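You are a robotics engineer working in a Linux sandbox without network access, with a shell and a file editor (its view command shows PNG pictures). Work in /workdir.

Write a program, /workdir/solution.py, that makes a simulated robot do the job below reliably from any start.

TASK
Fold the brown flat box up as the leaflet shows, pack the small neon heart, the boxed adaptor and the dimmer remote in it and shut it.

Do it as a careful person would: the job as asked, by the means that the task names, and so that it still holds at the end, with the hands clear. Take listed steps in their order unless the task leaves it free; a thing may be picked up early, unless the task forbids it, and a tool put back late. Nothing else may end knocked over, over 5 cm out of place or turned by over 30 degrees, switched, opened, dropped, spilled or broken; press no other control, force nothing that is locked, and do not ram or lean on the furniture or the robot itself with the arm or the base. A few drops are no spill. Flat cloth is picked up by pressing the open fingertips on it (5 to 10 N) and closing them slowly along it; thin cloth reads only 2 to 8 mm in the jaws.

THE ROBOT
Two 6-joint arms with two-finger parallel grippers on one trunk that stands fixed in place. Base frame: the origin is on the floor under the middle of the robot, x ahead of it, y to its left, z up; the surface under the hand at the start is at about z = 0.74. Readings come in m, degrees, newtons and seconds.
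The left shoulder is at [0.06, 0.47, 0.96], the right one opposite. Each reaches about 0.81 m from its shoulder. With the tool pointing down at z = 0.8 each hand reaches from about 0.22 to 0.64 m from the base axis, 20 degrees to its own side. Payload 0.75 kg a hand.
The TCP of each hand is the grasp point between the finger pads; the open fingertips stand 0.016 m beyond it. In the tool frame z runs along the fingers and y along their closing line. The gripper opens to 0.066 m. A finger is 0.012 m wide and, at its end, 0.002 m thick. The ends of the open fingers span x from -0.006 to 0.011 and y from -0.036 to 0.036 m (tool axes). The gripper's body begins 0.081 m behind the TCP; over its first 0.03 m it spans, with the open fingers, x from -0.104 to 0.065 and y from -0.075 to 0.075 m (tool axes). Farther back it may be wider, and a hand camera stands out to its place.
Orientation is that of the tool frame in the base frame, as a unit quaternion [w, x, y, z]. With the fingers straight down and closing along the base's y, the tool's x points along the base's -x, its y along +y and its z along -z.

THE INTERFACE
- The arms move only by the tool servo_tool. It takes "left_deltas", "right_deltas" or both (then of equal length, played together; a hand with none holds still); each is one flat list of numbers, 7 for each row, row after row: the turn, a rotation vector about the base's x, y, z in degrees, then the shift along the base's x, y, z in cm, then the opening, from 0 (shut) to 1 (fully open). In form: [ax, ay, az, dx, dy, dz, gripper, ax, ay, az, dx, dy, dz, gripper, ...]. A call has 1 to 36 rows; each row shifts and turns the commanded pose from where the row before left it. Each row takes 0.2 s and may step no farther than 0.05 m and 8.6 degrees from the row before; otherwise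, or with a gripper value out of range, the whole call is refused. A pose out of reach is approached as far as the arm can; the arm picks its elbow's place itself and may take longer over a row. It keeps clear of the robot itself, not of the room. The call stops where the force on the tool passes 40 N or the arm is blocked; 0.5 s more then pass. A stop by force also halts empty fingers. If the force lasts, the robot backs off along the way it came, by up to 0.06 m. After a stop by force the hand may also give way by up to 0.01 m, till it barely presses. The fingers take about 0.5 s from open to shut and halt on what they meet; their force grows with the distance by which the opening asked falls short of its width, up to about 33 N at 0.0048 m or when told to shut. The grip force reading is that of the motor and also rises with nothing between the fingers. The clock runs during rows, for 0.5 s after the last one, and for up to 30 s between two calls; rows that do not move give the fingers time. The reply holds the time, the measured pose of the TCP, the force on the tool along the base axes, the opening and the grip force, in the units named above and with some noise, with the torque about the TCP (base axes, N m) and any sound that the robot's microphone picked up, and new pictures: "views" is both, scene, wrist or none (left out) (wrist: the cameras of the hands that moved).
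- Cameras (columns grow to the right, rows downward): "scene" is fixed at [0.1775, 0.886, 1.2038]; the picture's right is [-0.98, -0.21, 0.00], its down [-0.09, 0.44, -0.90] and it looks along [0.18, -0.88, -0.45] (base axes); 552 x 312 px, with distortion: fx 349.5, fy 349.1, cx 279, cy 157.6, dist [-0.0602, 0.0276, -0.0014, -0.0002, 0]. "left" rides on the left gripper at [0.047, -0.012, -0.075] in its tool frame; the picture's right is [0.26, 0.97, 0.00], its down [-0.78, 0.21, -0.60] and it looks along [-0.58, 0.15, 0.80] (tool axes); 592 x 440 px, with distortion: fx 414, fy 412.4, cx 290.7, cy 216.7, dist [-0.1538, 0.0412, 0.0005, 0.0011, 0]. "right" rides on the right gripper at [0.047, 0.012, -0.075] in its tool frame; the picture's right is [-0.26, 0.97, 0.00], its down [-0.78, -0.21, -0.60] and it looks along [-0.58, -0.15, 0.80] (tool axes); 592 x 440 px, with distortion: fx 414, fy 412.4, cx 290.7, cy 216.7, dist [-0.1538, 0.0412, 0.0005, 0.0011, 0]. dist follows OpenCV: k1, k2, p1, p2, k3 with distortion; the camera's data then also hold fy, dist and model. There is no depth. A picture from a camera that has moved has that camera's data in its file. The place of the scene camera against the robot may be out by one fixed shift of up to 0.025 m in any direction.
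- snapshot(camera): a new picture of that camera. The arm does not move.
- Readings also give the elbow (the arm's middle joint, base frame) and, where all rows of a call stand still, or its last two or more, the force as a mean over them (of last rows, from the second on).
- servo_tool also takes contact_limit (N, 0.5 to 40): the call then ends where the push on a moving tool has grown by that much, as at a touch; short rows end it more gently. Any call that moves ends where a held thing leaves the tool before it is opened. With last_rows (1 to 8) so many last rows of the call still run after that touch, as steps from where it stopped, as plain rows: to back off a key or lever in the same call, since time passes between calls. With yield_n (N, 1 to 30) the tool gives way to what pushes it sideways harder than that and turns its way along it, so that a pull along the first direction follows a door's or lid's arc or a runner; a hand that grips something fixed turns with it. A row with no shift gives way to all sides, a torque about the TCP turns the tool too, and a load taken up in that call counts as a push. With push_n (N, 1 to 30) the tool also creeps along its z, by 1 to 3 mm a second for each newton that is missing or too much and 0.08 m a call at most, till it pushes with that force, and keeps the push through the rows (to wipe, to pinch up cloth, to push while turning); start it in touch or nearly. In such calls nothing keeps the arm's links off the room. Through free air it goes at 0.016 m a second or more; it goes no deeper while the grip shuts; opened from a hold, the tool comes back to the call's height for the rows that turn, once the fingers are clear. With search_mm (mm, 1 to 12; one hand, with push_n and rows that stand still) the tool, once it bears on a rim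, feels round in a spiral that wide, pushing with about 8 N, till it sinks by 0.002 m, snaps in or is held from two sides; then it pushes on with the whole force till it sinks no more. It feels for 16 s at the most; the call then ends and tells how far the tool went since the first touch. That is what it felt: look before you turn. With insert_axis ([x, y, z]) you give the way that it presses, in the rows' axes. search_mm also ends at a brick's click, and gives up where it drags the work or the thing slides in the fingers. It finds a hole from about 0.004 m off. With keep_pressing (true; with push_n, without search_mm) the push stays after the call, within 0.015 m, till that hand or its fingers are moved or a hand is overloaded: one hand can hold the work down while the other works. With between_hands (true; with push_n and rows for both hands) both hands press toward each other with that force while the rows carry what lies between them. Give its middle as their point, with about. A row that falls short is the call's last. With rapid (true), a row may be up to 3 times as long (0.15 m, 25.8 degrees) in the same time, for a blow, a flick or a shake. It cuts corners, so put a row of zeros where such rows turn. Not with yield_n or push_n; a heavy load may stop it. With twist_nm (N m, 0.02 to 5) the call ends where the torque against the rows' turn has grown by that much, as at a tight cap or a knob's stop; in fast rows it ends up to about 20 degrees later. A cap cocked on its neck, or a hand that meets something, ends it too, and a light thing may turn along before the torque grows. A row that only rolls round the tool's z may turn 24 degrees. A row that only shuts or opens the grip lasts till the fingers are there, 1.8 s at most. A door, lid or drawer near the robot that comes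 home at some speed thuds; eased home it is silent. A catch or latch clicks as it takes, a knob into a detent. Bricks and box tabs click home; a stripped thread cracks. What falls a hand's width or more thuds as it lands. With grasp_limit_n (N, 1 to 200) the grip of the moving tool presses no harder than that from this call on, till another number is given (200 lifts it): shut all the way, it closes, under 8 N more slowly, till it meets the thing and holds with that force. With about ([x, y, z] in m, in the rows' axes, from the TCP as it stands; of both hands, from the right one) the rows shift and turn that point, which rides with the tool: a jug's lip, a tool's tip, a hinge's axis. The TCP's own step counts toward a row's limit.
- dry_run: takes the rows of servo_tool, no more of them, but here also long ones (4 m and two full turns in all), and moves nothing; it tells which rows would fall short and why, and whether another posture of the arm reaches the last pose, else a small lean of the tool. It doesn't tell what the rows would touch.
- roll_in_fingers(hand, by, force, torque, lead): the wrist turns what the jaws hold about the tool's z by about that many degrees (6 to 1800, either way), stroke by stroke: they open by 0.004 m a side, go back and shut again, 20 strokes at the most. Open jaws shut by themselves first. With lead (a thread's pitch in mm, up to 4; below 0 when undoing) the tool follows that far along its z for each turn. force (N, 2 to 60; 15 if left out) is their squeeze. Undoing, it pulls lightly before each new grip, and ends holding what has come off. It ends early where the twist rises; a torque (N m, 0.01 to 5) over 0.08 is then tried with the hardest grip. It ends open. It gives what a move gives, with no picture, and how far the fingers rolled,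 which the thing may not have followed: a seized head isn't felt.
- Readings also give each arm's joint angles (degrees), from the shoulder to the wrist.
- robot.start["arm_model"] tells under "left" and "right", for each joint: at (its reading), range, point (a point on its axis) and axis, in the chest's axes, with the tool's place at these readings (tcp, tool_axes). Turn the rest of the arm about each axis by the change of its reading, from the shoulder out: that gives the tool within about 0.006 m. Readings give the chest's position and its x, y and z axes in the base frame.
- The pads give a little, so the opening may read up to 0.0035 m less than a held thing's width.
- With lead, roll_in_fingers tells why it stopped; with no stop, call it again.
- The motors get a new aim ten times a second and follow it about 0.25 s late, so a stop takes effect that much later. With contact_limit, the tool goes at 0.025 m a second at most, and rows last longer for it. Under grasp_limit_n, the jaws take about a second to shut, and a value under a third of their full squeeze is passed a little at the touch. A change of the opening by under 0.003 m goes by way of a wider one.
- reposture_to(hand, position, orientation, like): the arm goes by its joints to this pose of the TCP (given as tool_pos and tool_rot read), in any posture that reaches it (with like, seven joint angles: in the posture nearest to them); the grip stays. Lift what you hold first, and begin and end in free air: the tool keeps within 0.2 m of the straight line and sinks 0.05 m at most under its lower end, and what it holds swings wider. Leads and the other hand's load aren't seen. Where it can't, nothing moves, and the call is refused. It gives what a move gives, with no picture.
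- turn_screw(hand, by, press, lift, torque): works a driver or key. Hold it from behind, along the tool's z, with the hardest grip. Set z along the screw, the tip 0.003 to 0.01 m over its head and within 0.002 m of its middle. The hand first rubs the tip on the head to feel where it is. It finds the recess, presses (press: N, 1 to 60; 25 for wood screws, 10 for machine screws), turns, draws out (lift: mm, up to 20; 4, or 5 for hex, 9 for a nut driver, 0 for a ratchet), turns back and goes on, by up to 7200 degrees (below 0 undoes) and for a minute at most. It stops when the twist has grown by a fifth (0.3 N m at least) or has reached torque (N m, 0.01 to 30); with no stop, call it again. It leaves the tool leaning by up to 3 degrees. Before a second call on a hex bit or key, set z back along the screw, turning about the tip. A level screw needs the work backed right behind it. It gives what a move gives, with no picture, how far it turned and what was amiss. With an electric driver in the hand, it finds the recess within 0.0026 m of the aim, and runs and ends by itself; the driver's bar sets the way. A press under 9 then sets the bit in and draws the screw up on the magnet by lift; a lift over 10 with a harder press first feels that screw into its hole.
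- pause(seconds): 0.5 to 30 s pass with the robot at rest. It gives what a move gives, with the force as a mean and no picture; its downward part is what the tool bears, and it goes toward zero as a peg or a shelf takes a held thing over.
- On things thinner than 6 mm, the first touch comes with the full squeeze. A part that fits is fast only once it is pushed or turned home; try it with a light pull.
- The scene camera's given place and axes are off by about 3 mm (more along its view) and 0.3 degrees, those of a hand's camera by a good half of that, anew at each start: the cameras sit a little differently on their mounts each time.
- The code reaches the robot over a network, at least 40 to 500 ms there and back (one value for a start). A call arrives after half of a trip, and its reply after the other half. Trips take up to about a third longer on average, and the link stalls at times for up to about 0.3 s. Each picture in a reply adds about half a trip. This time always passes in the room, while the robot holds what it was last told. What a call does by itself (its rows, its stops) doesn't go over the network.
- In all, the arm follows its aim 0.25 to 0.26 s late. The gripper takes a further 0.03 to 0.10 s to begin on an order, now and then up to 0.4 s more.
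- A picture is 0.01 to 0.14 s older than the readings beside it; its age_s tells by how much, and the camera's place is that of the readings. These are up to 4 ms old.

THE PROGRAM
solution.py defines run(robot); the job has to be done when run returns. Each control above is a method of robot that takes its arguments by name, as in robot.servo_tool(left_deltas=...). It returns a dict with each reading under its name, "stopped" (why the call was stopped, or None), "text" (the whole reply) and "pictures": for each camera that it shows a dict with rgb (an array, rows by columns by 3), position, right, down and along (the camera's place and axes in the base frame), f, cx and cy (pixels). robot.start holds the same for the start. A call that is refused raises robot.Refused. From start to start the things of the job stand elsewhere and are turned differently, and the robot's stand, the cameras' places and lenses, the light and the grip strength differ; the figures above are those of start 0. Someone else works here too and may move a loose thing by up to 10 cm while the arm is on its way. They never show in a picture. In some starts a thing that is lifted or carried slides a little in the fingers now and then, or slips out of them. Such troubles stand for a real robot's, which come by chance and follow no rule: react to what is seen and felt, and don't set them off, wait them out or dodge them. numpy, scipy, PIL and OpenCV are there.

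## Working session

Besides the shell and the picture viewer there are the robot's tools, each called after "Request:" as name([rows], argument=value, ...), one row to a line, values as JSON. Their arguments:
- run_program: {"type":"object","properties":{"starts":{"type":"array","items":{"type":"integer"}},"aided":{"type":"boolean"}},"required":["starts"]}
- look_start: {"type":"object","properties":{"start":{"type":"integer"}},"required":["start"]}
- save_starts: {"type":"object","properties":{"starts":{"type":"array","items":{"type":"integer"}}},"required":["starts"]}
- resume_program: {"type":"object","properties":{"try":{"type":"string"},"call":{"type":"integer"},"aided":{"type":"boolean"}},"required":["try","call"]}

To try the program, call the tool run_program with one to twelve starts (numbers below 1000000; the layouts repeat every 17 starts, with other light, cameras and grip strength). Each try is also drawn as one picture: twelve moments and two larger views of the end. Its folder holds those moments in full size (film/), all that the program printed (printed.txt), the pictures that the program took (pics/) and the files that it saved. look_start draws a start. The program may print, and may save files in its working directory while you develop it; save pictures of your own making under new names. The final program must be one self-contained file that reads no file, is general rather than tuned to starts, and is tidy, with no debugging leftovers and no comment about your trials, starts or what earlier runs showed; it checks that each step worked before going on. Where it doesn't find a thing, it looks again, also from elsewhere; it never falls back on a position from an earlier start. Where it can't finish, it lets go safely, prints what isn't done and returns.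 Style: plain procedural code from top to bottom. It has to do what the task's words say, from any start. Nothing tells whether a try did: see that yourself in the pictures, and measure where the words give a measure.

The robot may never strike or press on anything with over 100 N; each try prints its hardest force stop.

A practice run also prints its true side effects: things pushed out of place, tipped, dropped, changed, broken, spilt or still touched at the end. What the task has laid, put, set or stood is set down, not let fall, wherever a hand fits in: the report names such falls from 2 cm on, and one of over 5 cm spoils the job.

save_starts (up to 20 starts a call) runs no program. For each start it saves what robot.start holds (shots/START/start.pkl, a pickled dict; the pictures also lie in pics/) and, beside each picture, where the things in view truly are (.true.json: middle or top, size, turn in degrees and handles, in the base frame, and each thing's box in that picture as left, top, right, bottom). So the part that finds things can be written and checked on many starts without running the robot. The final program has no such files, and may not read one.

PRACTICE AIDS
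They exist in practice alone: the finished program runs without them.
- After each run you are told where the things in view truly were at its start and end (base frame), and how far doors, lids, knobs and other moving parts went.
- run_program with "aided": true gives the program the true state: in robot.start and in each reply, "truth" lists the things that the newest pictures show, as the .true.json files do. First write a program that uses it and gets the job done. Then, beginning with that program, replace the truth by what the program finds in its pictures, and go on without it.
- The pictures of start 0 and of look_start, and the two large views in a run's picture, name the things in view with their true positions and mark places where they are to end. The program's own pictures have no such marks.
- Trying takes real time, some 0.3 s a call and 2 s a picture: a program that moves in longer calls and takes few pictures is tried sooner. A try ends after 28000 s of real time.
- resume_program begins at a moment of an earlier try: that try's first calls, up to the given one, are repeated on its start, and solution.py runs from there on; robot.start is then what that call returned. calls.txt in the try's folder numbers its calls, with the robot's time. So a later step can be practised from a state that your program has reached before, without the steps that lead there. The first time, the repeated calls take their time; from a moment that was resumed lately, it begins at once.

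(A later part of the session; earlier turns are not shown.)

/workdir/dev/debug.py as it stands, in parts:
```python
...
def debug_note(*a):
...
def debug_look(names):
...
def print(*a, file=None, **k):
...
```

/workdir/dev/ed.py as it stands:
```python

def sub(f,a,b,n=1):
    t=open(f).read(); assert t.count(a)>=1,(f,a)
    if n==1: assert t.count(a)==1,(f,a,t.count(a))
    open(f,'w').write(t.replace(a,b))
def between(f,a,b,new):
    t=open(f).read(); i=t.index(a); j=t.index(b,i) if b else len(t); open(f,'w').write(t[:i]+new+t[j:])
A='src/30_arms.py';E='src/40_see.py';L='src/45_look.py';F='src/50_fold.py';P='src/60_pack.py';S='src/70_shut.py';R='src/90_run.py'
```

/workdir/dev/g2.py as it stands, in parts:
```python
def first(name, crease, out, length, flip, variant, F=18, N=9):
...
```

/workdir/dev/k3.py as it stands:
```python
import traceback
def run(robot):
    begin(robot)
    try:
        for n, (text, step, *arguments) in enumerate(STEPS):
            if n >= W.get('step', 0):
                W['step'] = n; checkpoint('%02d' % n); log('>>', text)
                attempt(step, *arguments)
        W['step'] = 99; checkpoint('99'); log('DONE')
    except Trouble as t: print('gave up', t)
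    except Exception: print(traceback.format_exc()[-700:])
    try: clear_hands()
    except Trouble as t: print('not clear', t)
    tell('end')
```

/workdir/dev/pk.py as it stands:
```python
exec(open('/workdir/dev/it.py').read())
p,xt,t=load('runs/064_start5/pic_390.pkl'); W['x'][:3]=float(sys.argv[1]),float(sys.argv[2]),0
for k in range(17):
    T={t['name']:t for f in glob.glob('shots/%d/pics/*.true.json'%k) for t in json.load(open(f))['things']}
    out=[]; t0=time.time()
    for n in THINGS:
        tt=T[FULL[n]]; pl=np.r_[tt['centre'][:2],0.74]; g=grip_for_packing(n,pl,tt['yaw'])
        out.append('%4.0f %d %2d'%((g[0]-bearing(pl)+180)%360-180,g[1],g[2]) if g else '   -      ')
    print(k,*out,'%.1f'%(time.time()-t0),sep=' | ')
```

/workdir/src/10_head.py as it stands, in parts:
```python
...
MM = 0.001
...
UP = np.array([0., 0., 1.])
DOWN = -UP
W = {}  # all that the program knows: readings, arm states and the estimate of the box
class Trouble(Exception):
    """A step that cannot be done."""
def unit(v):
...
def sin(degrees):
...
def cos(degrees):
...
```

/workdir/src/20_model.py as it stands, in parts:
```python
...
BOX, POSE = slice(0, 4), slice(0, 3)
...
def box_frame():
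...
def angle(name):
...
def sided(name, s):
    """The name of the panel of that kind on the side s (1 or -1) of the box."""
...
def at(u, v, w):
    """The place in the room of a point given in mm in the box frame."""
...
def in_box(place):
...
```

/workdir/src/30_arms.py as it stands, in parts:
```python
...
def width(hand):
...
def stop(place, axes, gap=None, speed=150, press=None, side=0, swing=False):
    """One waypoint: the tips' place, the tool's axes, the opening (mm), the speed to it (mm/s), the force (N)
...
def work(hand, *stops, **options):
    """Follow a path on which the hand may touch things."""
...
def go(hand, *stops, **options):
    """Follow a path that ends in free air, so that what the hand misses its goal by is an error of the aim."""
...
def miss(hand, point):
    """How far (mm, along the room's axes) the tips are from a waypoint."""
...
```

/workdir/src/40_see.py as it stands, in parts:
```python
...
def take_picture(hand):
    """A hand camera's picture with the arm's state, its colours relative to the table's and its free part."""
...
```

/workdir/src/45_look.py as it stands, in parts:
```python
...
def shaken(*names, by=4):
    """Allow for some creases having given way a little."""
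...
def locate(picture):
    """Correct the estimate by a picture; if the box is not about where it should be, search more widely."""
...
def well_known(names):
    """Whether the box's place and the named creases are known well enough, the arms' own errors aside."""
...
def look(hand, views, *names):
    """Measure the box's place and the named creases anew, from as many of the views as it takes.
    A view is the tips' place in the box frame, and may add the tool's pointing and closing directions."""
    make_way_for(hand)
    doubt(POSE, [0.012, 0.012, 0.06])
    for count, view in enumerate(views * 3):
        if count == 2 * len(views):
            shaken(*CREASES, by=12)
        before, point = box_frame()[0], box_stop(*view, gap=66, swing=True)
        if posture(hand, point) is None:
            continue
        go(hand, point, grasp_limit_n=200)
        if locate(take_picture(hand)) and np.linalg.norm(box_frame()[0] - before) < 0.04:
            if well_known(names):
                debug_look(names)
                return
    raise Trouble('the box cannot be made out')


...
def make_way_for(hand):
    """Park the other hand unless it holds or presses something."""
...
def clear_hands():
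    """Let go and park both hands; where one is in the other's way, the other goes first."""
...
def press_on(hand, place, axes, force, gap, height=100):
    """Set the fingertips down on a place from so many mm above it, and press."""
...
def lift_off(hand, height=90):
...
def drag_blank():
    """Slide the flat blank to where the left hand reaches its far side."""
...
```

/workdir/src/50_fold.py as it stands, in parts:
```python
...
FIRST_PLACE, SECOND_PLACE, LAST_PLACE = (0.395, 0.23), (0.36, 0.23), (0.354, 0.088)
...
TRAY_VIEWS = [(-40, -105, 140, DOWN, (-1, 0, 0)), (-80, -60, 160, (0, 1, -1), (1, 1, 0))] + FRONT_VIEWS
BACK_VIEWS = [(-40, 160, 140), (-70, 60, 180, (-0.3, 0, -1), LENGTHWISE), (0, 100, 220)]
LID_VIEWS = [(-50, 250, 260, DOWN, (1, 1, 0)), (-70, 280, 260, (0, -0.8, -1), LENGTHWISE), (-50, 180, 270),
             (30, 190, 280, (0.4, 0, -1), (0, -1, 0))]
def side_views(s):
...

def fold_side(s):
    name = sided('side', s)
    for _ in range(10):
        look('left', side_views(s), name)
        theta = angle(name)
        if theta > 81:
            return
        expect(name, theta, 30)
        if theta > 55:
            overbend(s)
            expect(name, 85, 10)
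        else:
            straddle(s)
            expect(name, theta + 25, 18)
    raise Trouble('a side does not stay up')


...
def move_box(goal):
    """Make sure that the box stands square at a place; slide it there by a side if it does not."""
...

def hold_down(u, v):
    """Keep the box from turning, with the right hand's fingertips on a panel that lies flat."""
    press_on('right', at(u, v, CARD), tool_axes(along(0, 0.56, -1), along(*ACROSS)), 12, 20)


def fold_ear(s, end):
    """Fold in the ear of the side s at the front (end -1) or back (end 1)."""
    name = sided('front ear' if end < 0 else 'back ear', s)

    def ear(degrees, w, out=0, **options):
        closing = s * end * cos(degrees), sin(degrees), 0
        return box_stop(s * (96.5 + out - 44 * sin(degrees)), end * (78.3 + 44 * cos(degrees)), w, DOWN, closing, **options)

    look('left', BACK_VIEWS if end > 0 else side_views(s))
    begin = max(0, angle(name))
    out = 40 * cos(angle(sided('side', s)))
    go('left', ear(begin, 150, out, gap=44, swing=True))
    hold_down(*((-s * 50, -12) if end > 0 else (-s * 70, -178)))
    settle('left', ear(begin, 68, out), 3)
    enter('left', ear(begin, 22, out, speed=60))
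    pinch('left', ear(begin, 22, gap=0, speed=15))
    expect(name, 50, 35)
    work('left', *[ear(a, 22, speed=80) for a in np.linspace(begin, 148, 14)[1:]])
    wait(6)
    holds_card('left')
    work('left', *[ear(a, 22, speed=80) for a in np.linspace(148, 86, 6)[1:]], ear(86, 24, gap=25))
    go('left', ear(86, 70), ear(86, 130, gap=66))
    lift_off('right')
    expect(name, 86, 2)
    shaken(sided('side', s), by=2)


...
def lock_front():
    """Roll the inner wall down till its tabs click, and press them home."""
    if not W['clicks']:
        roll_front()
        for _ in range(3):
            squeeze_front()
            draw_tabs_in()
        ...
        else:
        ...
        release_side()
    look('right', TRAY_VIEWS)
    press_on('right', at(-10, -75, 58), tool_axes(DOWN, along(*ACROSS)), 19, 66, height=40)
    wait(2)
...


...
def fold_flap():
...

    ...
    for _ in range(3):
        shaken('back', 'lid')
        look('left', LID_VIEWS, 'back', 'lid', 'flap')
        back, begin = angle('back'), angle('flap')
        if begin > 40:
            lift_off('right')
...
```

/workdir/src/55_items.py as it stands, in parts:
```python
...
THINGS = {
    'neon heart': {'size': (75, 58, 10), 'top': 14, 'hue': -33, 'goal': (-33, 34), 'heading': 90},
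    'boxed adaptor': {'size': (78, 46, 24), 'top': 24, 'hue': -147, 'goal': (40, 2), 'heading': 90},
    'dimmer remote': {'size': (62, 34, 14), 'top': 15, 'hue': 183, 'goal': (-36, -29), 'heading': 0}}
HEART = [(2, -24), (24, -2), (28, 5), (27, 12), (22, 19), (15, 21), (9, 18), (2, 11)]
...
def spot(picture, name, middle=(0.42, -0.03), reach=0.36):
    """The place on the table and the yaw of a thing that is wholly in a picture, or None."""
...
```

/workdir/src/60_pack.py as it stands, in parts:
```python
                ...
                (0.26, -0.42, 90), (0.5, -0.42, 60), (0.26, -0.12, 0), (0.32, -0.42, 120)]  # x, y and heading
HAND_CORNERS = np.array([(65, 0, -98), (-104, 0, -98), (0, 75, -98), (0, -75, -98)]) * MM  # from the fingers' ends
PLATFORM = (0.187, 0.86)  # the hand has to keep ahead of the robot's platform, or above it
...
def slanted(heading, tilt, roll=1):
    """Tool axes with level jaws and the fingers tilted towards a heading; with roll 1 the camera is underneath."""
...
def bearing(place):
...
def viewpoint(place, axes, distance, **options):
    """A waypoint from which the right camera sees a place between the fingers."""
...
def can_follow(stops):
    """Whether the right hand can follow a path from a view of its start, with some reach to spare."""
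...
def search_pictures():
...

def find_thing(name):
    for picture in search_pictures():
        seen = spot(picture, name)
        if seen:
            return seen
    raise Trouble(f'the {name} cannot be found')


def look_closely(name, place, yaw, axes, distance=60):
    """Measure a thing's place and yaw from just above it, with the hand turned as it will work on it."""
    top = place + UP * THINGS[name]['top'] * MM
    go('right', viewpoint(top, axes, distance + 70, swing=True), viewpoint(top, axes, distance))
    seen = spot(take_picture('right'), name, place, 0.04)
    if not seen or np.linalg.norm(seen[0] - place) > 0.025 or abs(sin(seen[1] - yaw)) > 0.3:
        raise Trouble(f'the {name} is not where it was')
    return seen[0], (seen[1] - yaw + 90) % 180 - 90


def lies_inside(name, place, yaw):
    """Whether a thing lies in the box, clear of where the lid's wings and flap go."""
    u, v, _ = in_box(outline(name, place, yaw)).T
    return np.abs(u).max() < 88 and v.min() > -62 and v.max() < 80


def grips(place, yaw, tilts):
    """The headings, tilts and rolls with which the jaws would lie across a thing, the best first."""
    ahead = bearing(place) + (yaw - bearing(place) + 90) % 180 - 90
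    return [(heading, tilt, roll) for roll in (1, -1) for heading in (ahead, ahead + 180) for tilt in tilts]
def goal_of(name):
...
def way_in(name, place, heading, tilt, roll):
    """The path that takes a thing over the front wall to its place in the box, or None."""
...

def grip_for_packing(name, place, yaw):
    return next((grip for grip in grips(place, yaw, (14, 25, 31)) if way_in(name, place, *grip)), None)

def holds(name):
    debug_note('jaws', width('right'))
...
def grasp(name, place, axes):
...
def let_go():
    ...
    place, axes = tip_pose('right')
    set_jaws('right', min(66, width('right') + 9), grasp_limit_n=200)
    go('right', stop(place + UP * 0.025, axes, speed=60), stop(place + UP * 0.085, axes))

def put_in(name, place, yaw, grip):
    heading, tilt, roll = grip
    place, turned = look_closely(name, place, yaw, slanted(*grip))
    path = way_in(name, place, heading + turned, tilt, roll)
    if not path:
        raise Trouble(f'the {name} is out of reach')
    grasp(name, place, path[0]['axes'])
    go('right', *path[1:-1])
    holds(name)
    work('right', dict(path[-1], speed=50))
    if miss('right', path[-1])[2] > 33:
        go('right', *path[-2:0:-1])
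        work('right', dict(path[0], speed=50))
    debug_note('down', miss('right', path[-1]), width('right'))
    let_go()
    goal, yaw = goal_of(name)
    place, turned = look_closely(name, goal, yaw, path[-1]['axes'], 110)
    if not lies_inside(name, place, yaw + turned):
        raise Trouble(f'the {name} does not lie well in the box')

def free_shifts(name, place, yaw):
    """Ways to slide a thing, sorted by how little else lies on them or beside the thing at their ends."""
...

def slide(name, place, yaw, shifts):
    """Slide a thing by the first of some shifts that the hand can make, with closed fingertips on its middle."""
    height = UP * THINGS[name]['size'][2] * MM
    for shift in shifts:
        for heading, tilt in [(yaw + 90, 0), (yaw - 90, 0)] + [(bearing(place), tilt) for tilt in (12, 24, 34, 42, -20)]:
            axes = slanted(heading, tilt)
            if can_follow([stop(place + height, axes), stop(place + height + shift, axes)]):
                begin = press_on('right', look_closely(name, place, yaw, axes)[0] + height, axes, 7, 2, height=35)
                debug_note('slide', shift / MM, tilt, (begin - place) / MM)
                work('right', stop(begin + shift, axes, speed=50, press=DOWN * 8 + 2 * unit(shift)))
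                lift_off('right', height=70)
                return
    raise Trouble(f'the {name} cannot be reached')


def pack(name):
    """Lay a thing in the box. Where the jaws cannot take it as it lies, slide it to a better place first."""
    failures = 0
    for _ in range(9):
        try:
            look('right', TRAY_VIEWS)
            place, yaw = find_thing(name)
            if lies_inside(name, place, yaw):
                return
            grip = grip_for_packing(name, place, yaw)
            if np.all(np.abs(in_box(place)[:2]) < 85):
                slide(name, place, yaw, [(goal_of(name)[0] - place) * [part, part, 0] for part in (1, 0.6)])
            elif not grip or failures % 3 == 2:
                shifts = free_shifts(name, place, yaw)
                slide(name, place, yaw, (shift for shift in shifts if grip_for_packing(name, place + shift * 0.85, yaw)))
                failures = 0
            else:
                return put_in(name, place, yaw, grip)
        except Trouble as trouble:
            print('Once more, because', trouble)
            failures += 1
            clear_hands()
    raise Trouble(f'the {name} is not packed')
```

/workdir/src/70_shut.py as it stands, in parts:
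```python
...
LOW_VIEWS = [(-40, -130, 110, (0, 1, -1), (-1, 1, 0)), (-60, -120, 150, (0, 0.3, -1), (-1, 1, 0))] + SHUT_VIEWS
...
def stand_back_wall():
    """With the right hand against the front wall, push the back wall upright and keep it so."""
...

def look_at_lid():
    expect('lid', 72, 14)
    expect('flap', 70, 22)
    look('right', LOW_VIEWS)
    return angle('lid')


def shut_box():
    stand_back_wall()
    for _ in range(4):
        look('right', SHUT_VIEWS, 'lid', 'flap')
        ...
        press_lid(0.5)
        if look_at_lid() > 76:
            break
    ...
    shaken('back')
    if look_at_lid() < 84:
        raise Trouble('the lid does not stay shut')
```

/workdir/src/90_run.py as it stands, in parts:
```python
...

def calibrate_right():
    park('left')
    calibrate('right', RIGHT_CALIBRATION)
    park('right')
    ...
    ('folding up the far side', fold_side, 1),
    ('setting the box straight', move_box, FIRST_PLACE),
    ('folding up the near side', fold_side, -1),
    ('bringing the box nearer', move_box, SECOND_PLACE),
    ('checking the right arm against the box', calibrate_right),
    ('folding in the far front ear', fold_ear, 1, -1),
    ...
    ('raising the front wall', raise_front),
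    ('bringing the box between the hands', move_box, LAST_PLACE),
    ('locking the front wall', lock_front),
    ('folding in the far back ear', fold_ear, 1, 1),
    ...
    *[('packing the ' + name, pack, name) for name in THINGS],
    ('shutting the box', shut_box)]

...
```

```bash
cd /workdir && cat > tmp/e.py <<'E'
exec(open('dev/ed.py').read())
sub(L,'''    A view is the tips' place in the box frame, and may add the tool's pointing and closing directions."""
    make_way_for(hand)''','''    A view is the tips' place in the box frame, and may add the tool's pointing and closing directions.
    Gives the last picture."""
    make_way_for(hand)''')
sub(L,'''        if locate(take_picture(hand)) and np.linalg.norm(box_frame()[0] - before) < 0.04:
            if well_known(names):
                debug_look(names)
                return
''','''        picture = take_picture(hand)
        if locate(picture) and np.linalg.norm(box_frame()[0] - before) < 0.04 and well_known(names):
            debug_look(names)
            return picture
''')
sub(F,'''def fold_side(s):
    name = sided('side', s)
''','''def fold_side(s):
    name = sided('side', s)
    if s > 0:
        drag_blank()
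    else:
        move_box(FIRST_PLACE)
''')
sub(F,'''def hold_down(u, v):''','''def strayed(goal):
    return np.any(np.abs(W['x'][POSE] - (*goal, 0)) > (0.025, 0.035, 0.2))


def look_at_place(goal, hand, views, *names):
    """Look at the box, and bring it back if it has strayed far from its place."""
    for _ in range(3):
        if strayed(goal):
            move_box(goal)
        picture = look(hand, views, *names)
        if not strayed(goal):
            return picture
    raise Trouble('the box does not stay in its place')


def hold_down(u, v):''')
sub(F,'''    look('left', BACK_VIEWS if end > 0 else side_views(s))
    begin = max(0, angle(name))''','''    look_at_place(LAST_PLACE if end > 0 else SECOND_PLACE, 'left', BACK_VIEWS if end > 0 else side_views(s))
    begin = max(0, angle(name))''')
sub(P,'''HAND_CORNERS =''','''INSIDE_VIEWS = [(-15, -100, 180, DOWN, (-1, 0, 0))] + TRAY_VIEWS
HAND_CORNERS =''')
between(P,'def find_thing(','def lies_inside','''def find_thing(name):
    """A thing's place and yaw. It is looked for in the box first, then all over the table."""
    seen = spot(look_at_place(LAST_PLACE, 'right', INSIDE_VIEWS), name, at(0, 0, 0), 0.08)
    if seen and in_tray(seen[0]):
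        return seen
    for picture in search_pictures():
        seen = spot(picture, name)
        if seen:
            return seen
    raise Trouble(f'the {name} cannot be found')


def look_closely(name, place, yaw, axes):
    """Measure a thing's place from just above it, with the hand turned as it will work on it, and correct its yaw."""
    top = place + UP * THINGS[name]['top'] * MM
    go('right', viewpoint(top, axes, 130, swing=True), viewpoint(top, axes, 60))
    seen = spot(take_picture('right'), name, place, 0.04)
    if not seen or abs(sin(seen[1] - yaw)) > 0.3:
        raise Trouble(f'the {name} is not where it was')
    return seen[0], yaw + (seen[1] - yaw + 90) % 180 - 90


def in_tray(place):
    return np.all(np.abs(in_box(place)[:2]) < (96, 82))


''')
between(P,'def grip_for_packing(','def holds(','''def grip_for_packing(name, place, yaw, spare):
    """The best grip that would still do if the thing lay so many mm farther off, or None."""
    farther = place + np.array([cos(bearing(place)), sin(bearing(place)), 0]) * spare * MM
    return next((grip for grip in grips(place, yaw, (14, 25, 31))
                 if way_in(name, place, *grip) and way_in(name, farther, *grip)), None)


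''')
between(P,'def put_in(','def free_shifts(','''def put_in(name, place, yaw, grip):
    heading, tilt, roll = grip
    place, true_yaw = look_closely(name, place, yaw, slanted(*grip))
    path = way_in(name, place, heading + true_yaw - yaw, tilt, roll)
    if not path:
        raise Trouble(f'the {name} is out of reach')
    grasp(name, place, path[0]['axes'])
    go('right', *path[1:-1])
    holds(name)
    work('right', dict(path[-1], speed=50))
    if miss('right', path[-1])[2] > 33:
        go('right', *path[-2:0:-1])
        work('right', dict(path[0], speed=50))
    debug_note('down', miss('right', path[-1]), width('right'))
    let_go()


''')
between(P,'def slide(',None,'''def slide(name, place, yaw, shifts):
    """Slide a thing by the first of some shifts that the hand can make, with closed fingertips on its middle."""
    height = UP * THINGS[name]['size'][2] * MM
    for shift in shifts:
        for heading, tilt in [(yaw + 90, 0), (yaw - 90, 0)] + [(bearing(place), tilt) for tilt in (12, 24, 34, 42, -20)]:
            axes = slanted(heading, tilt)
            if can_follow([stop(place + height, axes), stop(place + height + shift, axes)]):
                if not in_tray(place):
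                    place = look_closely(name, place, yaw, axes)[0]
                begin = press_on('right', place + height, axes, 7, 2, height=110 if in_tray(place) else 35)
                debug_note('slide', shift / MM, tilt, (begin - place) / MM)
                work('right', stop(begin + shift, axes, speed=50, press=DOWN * 8 + 2 * unit(shift)))
                lift_off('right', height=70)
                return
    raise Trouble(f'the {name} cannot be reached')


def pack(name):
    """Lay a thing in the box. Where the jaws cannot take it as it lies, slide it to a better place first."""
    failures = 0
    for _ in range(10):
        try:
            place, yaw = find_thing(name)
            if lies_inside(name, place, yaw):
                return
            grip = grip_for_packing(name, place, yaw, 8)
            if in_tray(place):
                slide(name, place, yaw, [(goal_of(name)[0] - place) * [part, part, 0] for part in (1, 0.6)])
            elif grip and failures < 2:
                put_in(name, place, yaw, grip)
            else:
                failures, shifts = 0, free_shifts(name, place, yaw)
                slide(name, place, yaw, (shift for shift in shifts if grip_for_packing(name, place + shift * 0.9, yaw, 18)))
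        except Trouble as trouble:
            print('Once more, because', trouble)
            failures += 1
            clear_hands()
    raise Trouble(f'the {name} is not packed')


def check_contents():
    for name in THINGS:
        pack(name)
''')
sub(S,'''    shaken('back', 'lid')
    look('left', LID_VIEWS, 'back', 'lid')
    look('right', TRAY_VIEWS)
''','''    look('right', TRAY_VIEWS)
''')
sub(S,'''def shut_box():
    stand_back_wall()
''','''def is_shut():
    return angle('back') > 80 and angle('lid') > 84


def shut_box():
    shaken('back', 'lid', 'flap', by=15 if angle('back') > 60 else 4)
    look_at_place(LAST_PLACE, 'left', LID_VIEWS, 'back', 'lid')
    if is_shut():
        return
    stand_back_wall()
''')
sub(S,'''    if look_at_lid() < 84:
        raise''','''    look_at_lid()
    if not is_shut():
        raise''')
sub(S,'''    look('right', LOW_VIEWS)
    return angle('lid')
''','''    look('right', LOW_VIEWS)
''')
sub(S,'''        if look_at_lid() > 76:''','''        look_at_lid()
        if angle('lid') > 76:''')
sub(R,'''    ('shutting the box', shut_box)]''','''    ('checking the contents', check_contents),
    ('shutting the box', shut_box)]''')
E
python3 tmp/e.py && sed -i 's/grip_for_packing(n,pl,tt\[.yaw.\])/grip_for_packing(n,pl,tt["yaw"],8)/' dev/pk.py && python3 dev/pk.py 0.354 0.088; python3 dev/build.py dev/k3.py runs/073_start7/ck_17.pkl runs/073_start1/ck_17.pkl runs/073_start12/ck_17.pkl
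```

```text
0 |   18 25  1 |   53 25  1 |   17 14  1 | 0.2
1 |   20 25  1 |   41 25  1 |  -82 14  1 | 0.2
2 |  -22 25  1 |   86 25  1 |  -48 14  1 | 0.2
3 |  -67 25  1 |   81 25  1 |  -87 14  1 | 0.2
4 |   66 25  1 |   34 25  1 |   27 14  1 | 0.2
5 |    -       |   35 25  1 |  175 14 -1 | 0.8
6 |  -35 25  1 |   32 25  1 |  -31 14  1 | 0.2
7 |    -       |   50 25  1 |   79 14  1 | 0.5
8 |    -       |   59 25  1 |   34 14  1 | 0.7
9 |  -11 25  1 |   50 25  1 |   34 14  1 | 0.2
10 |  -75 25  1 |   40 25  1 |   45 14  1 | 0.2
11 |   53 25  1 |    -       |  -75 14  1 | 0.6
12 |    -       |  -87 25  1 |  142 14  1 | 0.8
13 |  -71 25  1 |  114 25  1 |   60 14  1 | 0.3
14 |  -25 25  1 |   75 25  1 |  -80 14  1 | 0.2
15 |    -       |  -43 25  1 |   35 14  1 | 0.7
16 |  -49 25  1 |  -32 25  1 |   58 14  1 | 0.2
073_start7 resume at call 371
073_start1 resume at call 417
073_start12 resume at call 378
```

```bash
cd /workdir && cat > tmp/e.py <<'E'
exec(open('dev/ed.py').read())
sub(S,'''    look_at_place(LAST_PLACE, 'left', LID_VIEWS, 'back', 'lid')
    if is_shut():
        return
''','''    look('left', LID_VIEWS, 'back', 'lid')
    if is_shut():
        return
    if strayed(LAST_PLACE):
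        move_box(LAST_PLACE)
''')
E
python3 tmp/e.py && python3 dev/build.py dev/k3.py runs/073_start7/ck_17.pkl runs/073_start1/ck_17.pkl runs/073_start12/ck_17.pkl
```

```text
073_start7 resume at call 371
073_start1 resume at call 417
073_start12 resume at call 378
```

Request:
resume_program(try="073_start7", call=371, aided=true)

```text
start 7: the program ran to its end; ended at 1006 s after 134 calls; force stops 0; side effects: none; picture: runs/074_start7/film.png
truly, at the start (base frame, m): brown flat box middle [0.524, 0.222, 0.741], turned 4.0 degrees; small neon heart middle [0.595, -0.13, 0.749], turned -83.0 degrees; brown flat box inside top [0.524, 0.223, 0.743], turned 4.0 degrees; boxed adaptor middle [0.461, -0.067, 0.752], turned -85.0 degrees; dimmer remote middle [0.311, -0.088, 0.748], turned 136.0 degrees; brown flat box left side middle [0.401, 0.214, 0.741], turned to 0.0 degrees (shut 90.0, open 0.0); brown flat box left front ear middle [0.408, 0.106, 0.741], turned to -0.0 degrees (shut 90.0, open 0.0); brown flat box left back ear middle [0.394, 0.321, 0.741], turned to 0.0 degrees (shut 90.0, open 0.0); blue light bar middle [0.3, -0.305, 0.749], turned -90.0 degrees; green light bar middle [0.345, -0.305, 0.749], turned -90.0 degrees; pink light bar middle [0.39, -0.305, 0.749], turned -90.0 degrees; brown flat box front wall middle [0.531, 0.114, 0.741], turned to -0.0 degrees (shut 90.0, open 0.0); brown flat box inner wall middle [0.535, 0.054, 0.741], turned to -0.0 degrees (shut 90.0, open 0.0); brown flat box wall top middle [0.533, 0.084, 0.741], turned to -0.0 degrees (shut 90.0, open 0.0); brown flat box back wall middle [0.517, 0.33, 0.741], turned to -0.0 degrees (shut 90.0, open 0.0); brown flat box left lid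 wing middle [0.398, 0.428, 0.741], turned to 0.0 degrees (shut 90.0, open 0.0)
truly, at the end (base frame, m): brown flat box middle [0.349, 0.055, 0.741], turned -1.0 degrees; boxed adaptor middle [0.385, 0.056, 0.755], turned -90.0 degrees; green light bar middle [0.345, -0.305, 0.749], turned -90.0 degrees; blue light bar middle [0.3, -0.305, 0.749], turned -90.0 degrees; pink light bar middle [0.39, -0.305, 0.749], turned -90.0 degrees; slotted deck middle [0.525, -0.3, 0.773], turned -90.0 degrees; brown flat box wall top middle [0.348, -0.023, 0.794], turned to 92.1 degrees (shut 90.0, open 0.0); thumb nut middle [0.31, -0.435, 0.747], turned 90.0 degrees; deck rest middle [0.525, -0.3, 0.75], turned -90.0 degrees; brown flat box front wall middle [0.348, -0.027, 0.768], turned to 89.5 degrees (shut 90.0, open 0.0); brown flat box inner wall middle [0.348, -0.019, 0.768], turned to 87.2 degrees (shut 90.0, open 0.0); brown flat box lid flap middle [0.348, -0.015, 0.771], turned to 86.8 degrees (shut 90.0, open 0.0); brown flat box right front ear middle [0.415, -0.024, 0.768], turned to 89.6 degrees (shut 90.0, open 0.0); brown flat box back wall middle [0.349, 0.138, 0.768], turned to 87.6 degrees (shut 90.0, open 0.0); brown flat box left back ear middle [0.282, 0.134, 0.768], turned to 89.5 degrees (shut 90.0, open 0.0); brown flat box right back ear middle [0.417, 0.133, 0.768], turned to 89.5 degrees (shut 90.0, open 0.0)
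truly, parts that move: brown flat box left side turns from 90 (shut) to 0 (open) degrees: 0 at the start, 0 to 142.4 on the way, 89.4 at the end; brown flat box left front ear turns from 90 (shut) to 0 (open) degrees: -0 at the start, -13 to 148.2 on the way, 89.6 at the end; brown flat box left back ear turns from 90 (shut) to 0 (open) degrees: 0 at the start, -13.2 to 148.4 on the way, 89.5 at the end; brown flat box front wall turns from 90 (shut) to 0 (open) degrees: -0 at the start, -1.6 to 90.6 on the way, 89.5 at the end; brown flat box inner wall turns from 90 (shut) to 0 (open) degrees: -0 at the start, -0 to 109.8 on the way, 87.2 at the end; brown flat box wall top turns from 90 (shut) to 0 (open) degrees: -0 at the start, -0.1 to 97.7 on the way, 92.1 at the end; brown flat box back wall turns from 90 (shut) to 0 (open) degrees: -0 at the start, -1.7 to 90.5 on the way, 87.6 at the end; brown flat box left lid wing turns from 90 (shut) to 0 (open) degrees: 0 at the start, 0 to 146.4 on the way, 88 at the end
```

```bash
cd /workdir && dev/lg 074_start7 . 50 170; python3 dev/build.py dev/k3.py
```

```text
--- runs/074_start7
== 17 371 t753 >> packing the neon heart
L374 t760 (0.348 0.072 -1) e(-4 4 0) r125:0.98
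S376  heart 0.66W (0.596 -0.119 278) e(1 11 1)
S388  heart 0.81W (0.599 -0.129 276) e(4 2 -1)
    slide [-40.   0.   0.] 24 [ 4.2  2.3 18.3]
L397 t797 (0.348 0.071 -1) e(-4 3 0) r125:0.98
S401  heart 0.79W (0.551 -0.125 278) e(-6 8 1)
S403  heart 0.87W (0.556 -0.128 277) e(-1 6 0)
    jaws 57.1 jaws 57.1 down [ 1.4 -2.4  2.5] 57.1
L412 t825 (0.347 0.071 -0) e(-4 3 1) r123:0.98
S412  heart 0.82W (0.314 0.103 270) e(-3 6 0)
== 18 412 t825 >> packing the boxed adaptor
L414 t827 (0.346 0.070 -1) e(-5 2 0) r126:0.94
S416 daptor 0.75W (0.458 -0.054 275) e(-3 13 0)
S418 daptor 0.77W (0.461 -0.064 274) e(-0 3 -1)
    jaws 45.2 jaws 45.2 down [1.4 0.1 4.8] 45.2
L430 t854 (0.346 0.072 -0) e(-5 5 1) r141:0.99
S430 daptor 0.77W (0.385 0.073 270) e(-2 5 0)
== 19 430 t854 >> packing the dimmer remote
L432 t856 (0.347 0.070 -1) e(-4 3 0) r131:0.98
S434 remote 0.72W (0.303 -0.078 315) e(-8 10 -1)
S436 remote 0.83W (0.308 -0.085 315) e(-3 3 -1)
    jaws 33.0 jaws 33.0 down [ 1.  -1.2  4.3] 33.0
L445 t885 (0.345 0.068 -0) e(-6 2 -0) r130:0.95
S445 remote 0.84W (0.305 0.040 180) e(-5 2 0)
== 20 445 t885 >> checking the contents
L447 t887 (0.346 0.068 -0) e(-5 2 -0) r120:0.93
S447  heart 0.83W (0.315 0.113 270) e(-4 5 0)
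    slide [ -2. -11.   0.] 24 [ 1.9  3.6 13.1]
L456 t899 (0.345 0.069 -0) e(-6 3 -0) r126:0.94
S456  heart 0.80W (0.310 0.095 270) e(-4 4 0)
L458 t901 (0.345 0.068 -0) e(-6 2 -0) r138:0.93
S458 daptor 0.76W (0.384 0.069 270) e(-3 2 -1)
L460 t903 (0.345 0.068 -0) e(-6 2 -0) r120:0.92
S460 remote 0.87W (0.304 0.038 180) e(-5 2 0)
== 21 460 t903 >> shutting the box
L463 t909 (0.347 0.067 -0) e(-4 1 -0) back=38/38 lid=1/0 l222:1.00
L466 t915 (0.347 0.067 -1) e(-4 1 -1) r105:0.98
T472 behind (0.351, 0.065, 0.741, 0.0, 0) back=90 be+=90 be-=90 flap=50 front=90 fre+=91 inner=92 lid=51 top=87 wing+=88 wing-=87
L475 t945 (0.347 0.065 -0) e(-4 3 -0) lid=49/50 flap=47/50 r138:0.99
T480 bent (0.351, 0.061, 0.741, 0.0, 0) back=88 be+=90 be-=90 flap=124 front=90 fre+=90 inner=93 lid=57 top=87 wing+=88 wing-=87
T482 in (0.351, 0.061, 0.741, 0.0, 0) back=89 be+=90 be-=90 flap=127 front=90 fre+=90 fre-=90 inner=93 lid=83 top=87 wing+=88
T484 let (0.35, 0.061, 0.741, 0.0, 0) back=90 be+=90 be-=90 flap=94 front=90 fre+=90 fre-=90 inner=93 lid=84 top=87 wing+=88
L489 t968 (0.351 0.059 -1) e(1 -1 0) flap=70/89 r111:0.98
L498 t994 (0.350 0.055 -1) e(1 -0 0) flap=70/87 r114:0.96
== 99 498 t994 DONE
T505 end (0.349, 0.055, 0.741, -1.0, 0) back=88 be+=90 be-=90 flap=87 front=90 fre+=90 inner=87 top=92
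```

```bash
cd /workdir && cat > tmp/e.py <<'E'
exec(open('dev/ed.py').read())
sub('src/55_items.py',"'goal': (-33, 34)","'goal': (-33, 38)")
sub('src/55_items.py',"'goal': (-36, -29)","'goal': (-36, -31)")
sub(P,"width('right') + 9","width('right') + 8")
sub(P,"v.max() < 80","v.max() < 86")
sub(R,"""    ('setting the box straight', move_box, FIRST_PLACE),
""","")
sub(R,"""    ('bringing the box nearer', move_box, SECOND_PLACE),
""","")
sub(R,"""    ('bringing the box between the hands', move_box, LAST_PLACE),
""","")
sub(R,"""def calibrate_right():
""","""def calibrate_right():
    move_box(SECOND_PLACE)
""")
E
python3 tmp/e.py && python3 dev/build.py dev/k3.py
```

```text
(no output)
```

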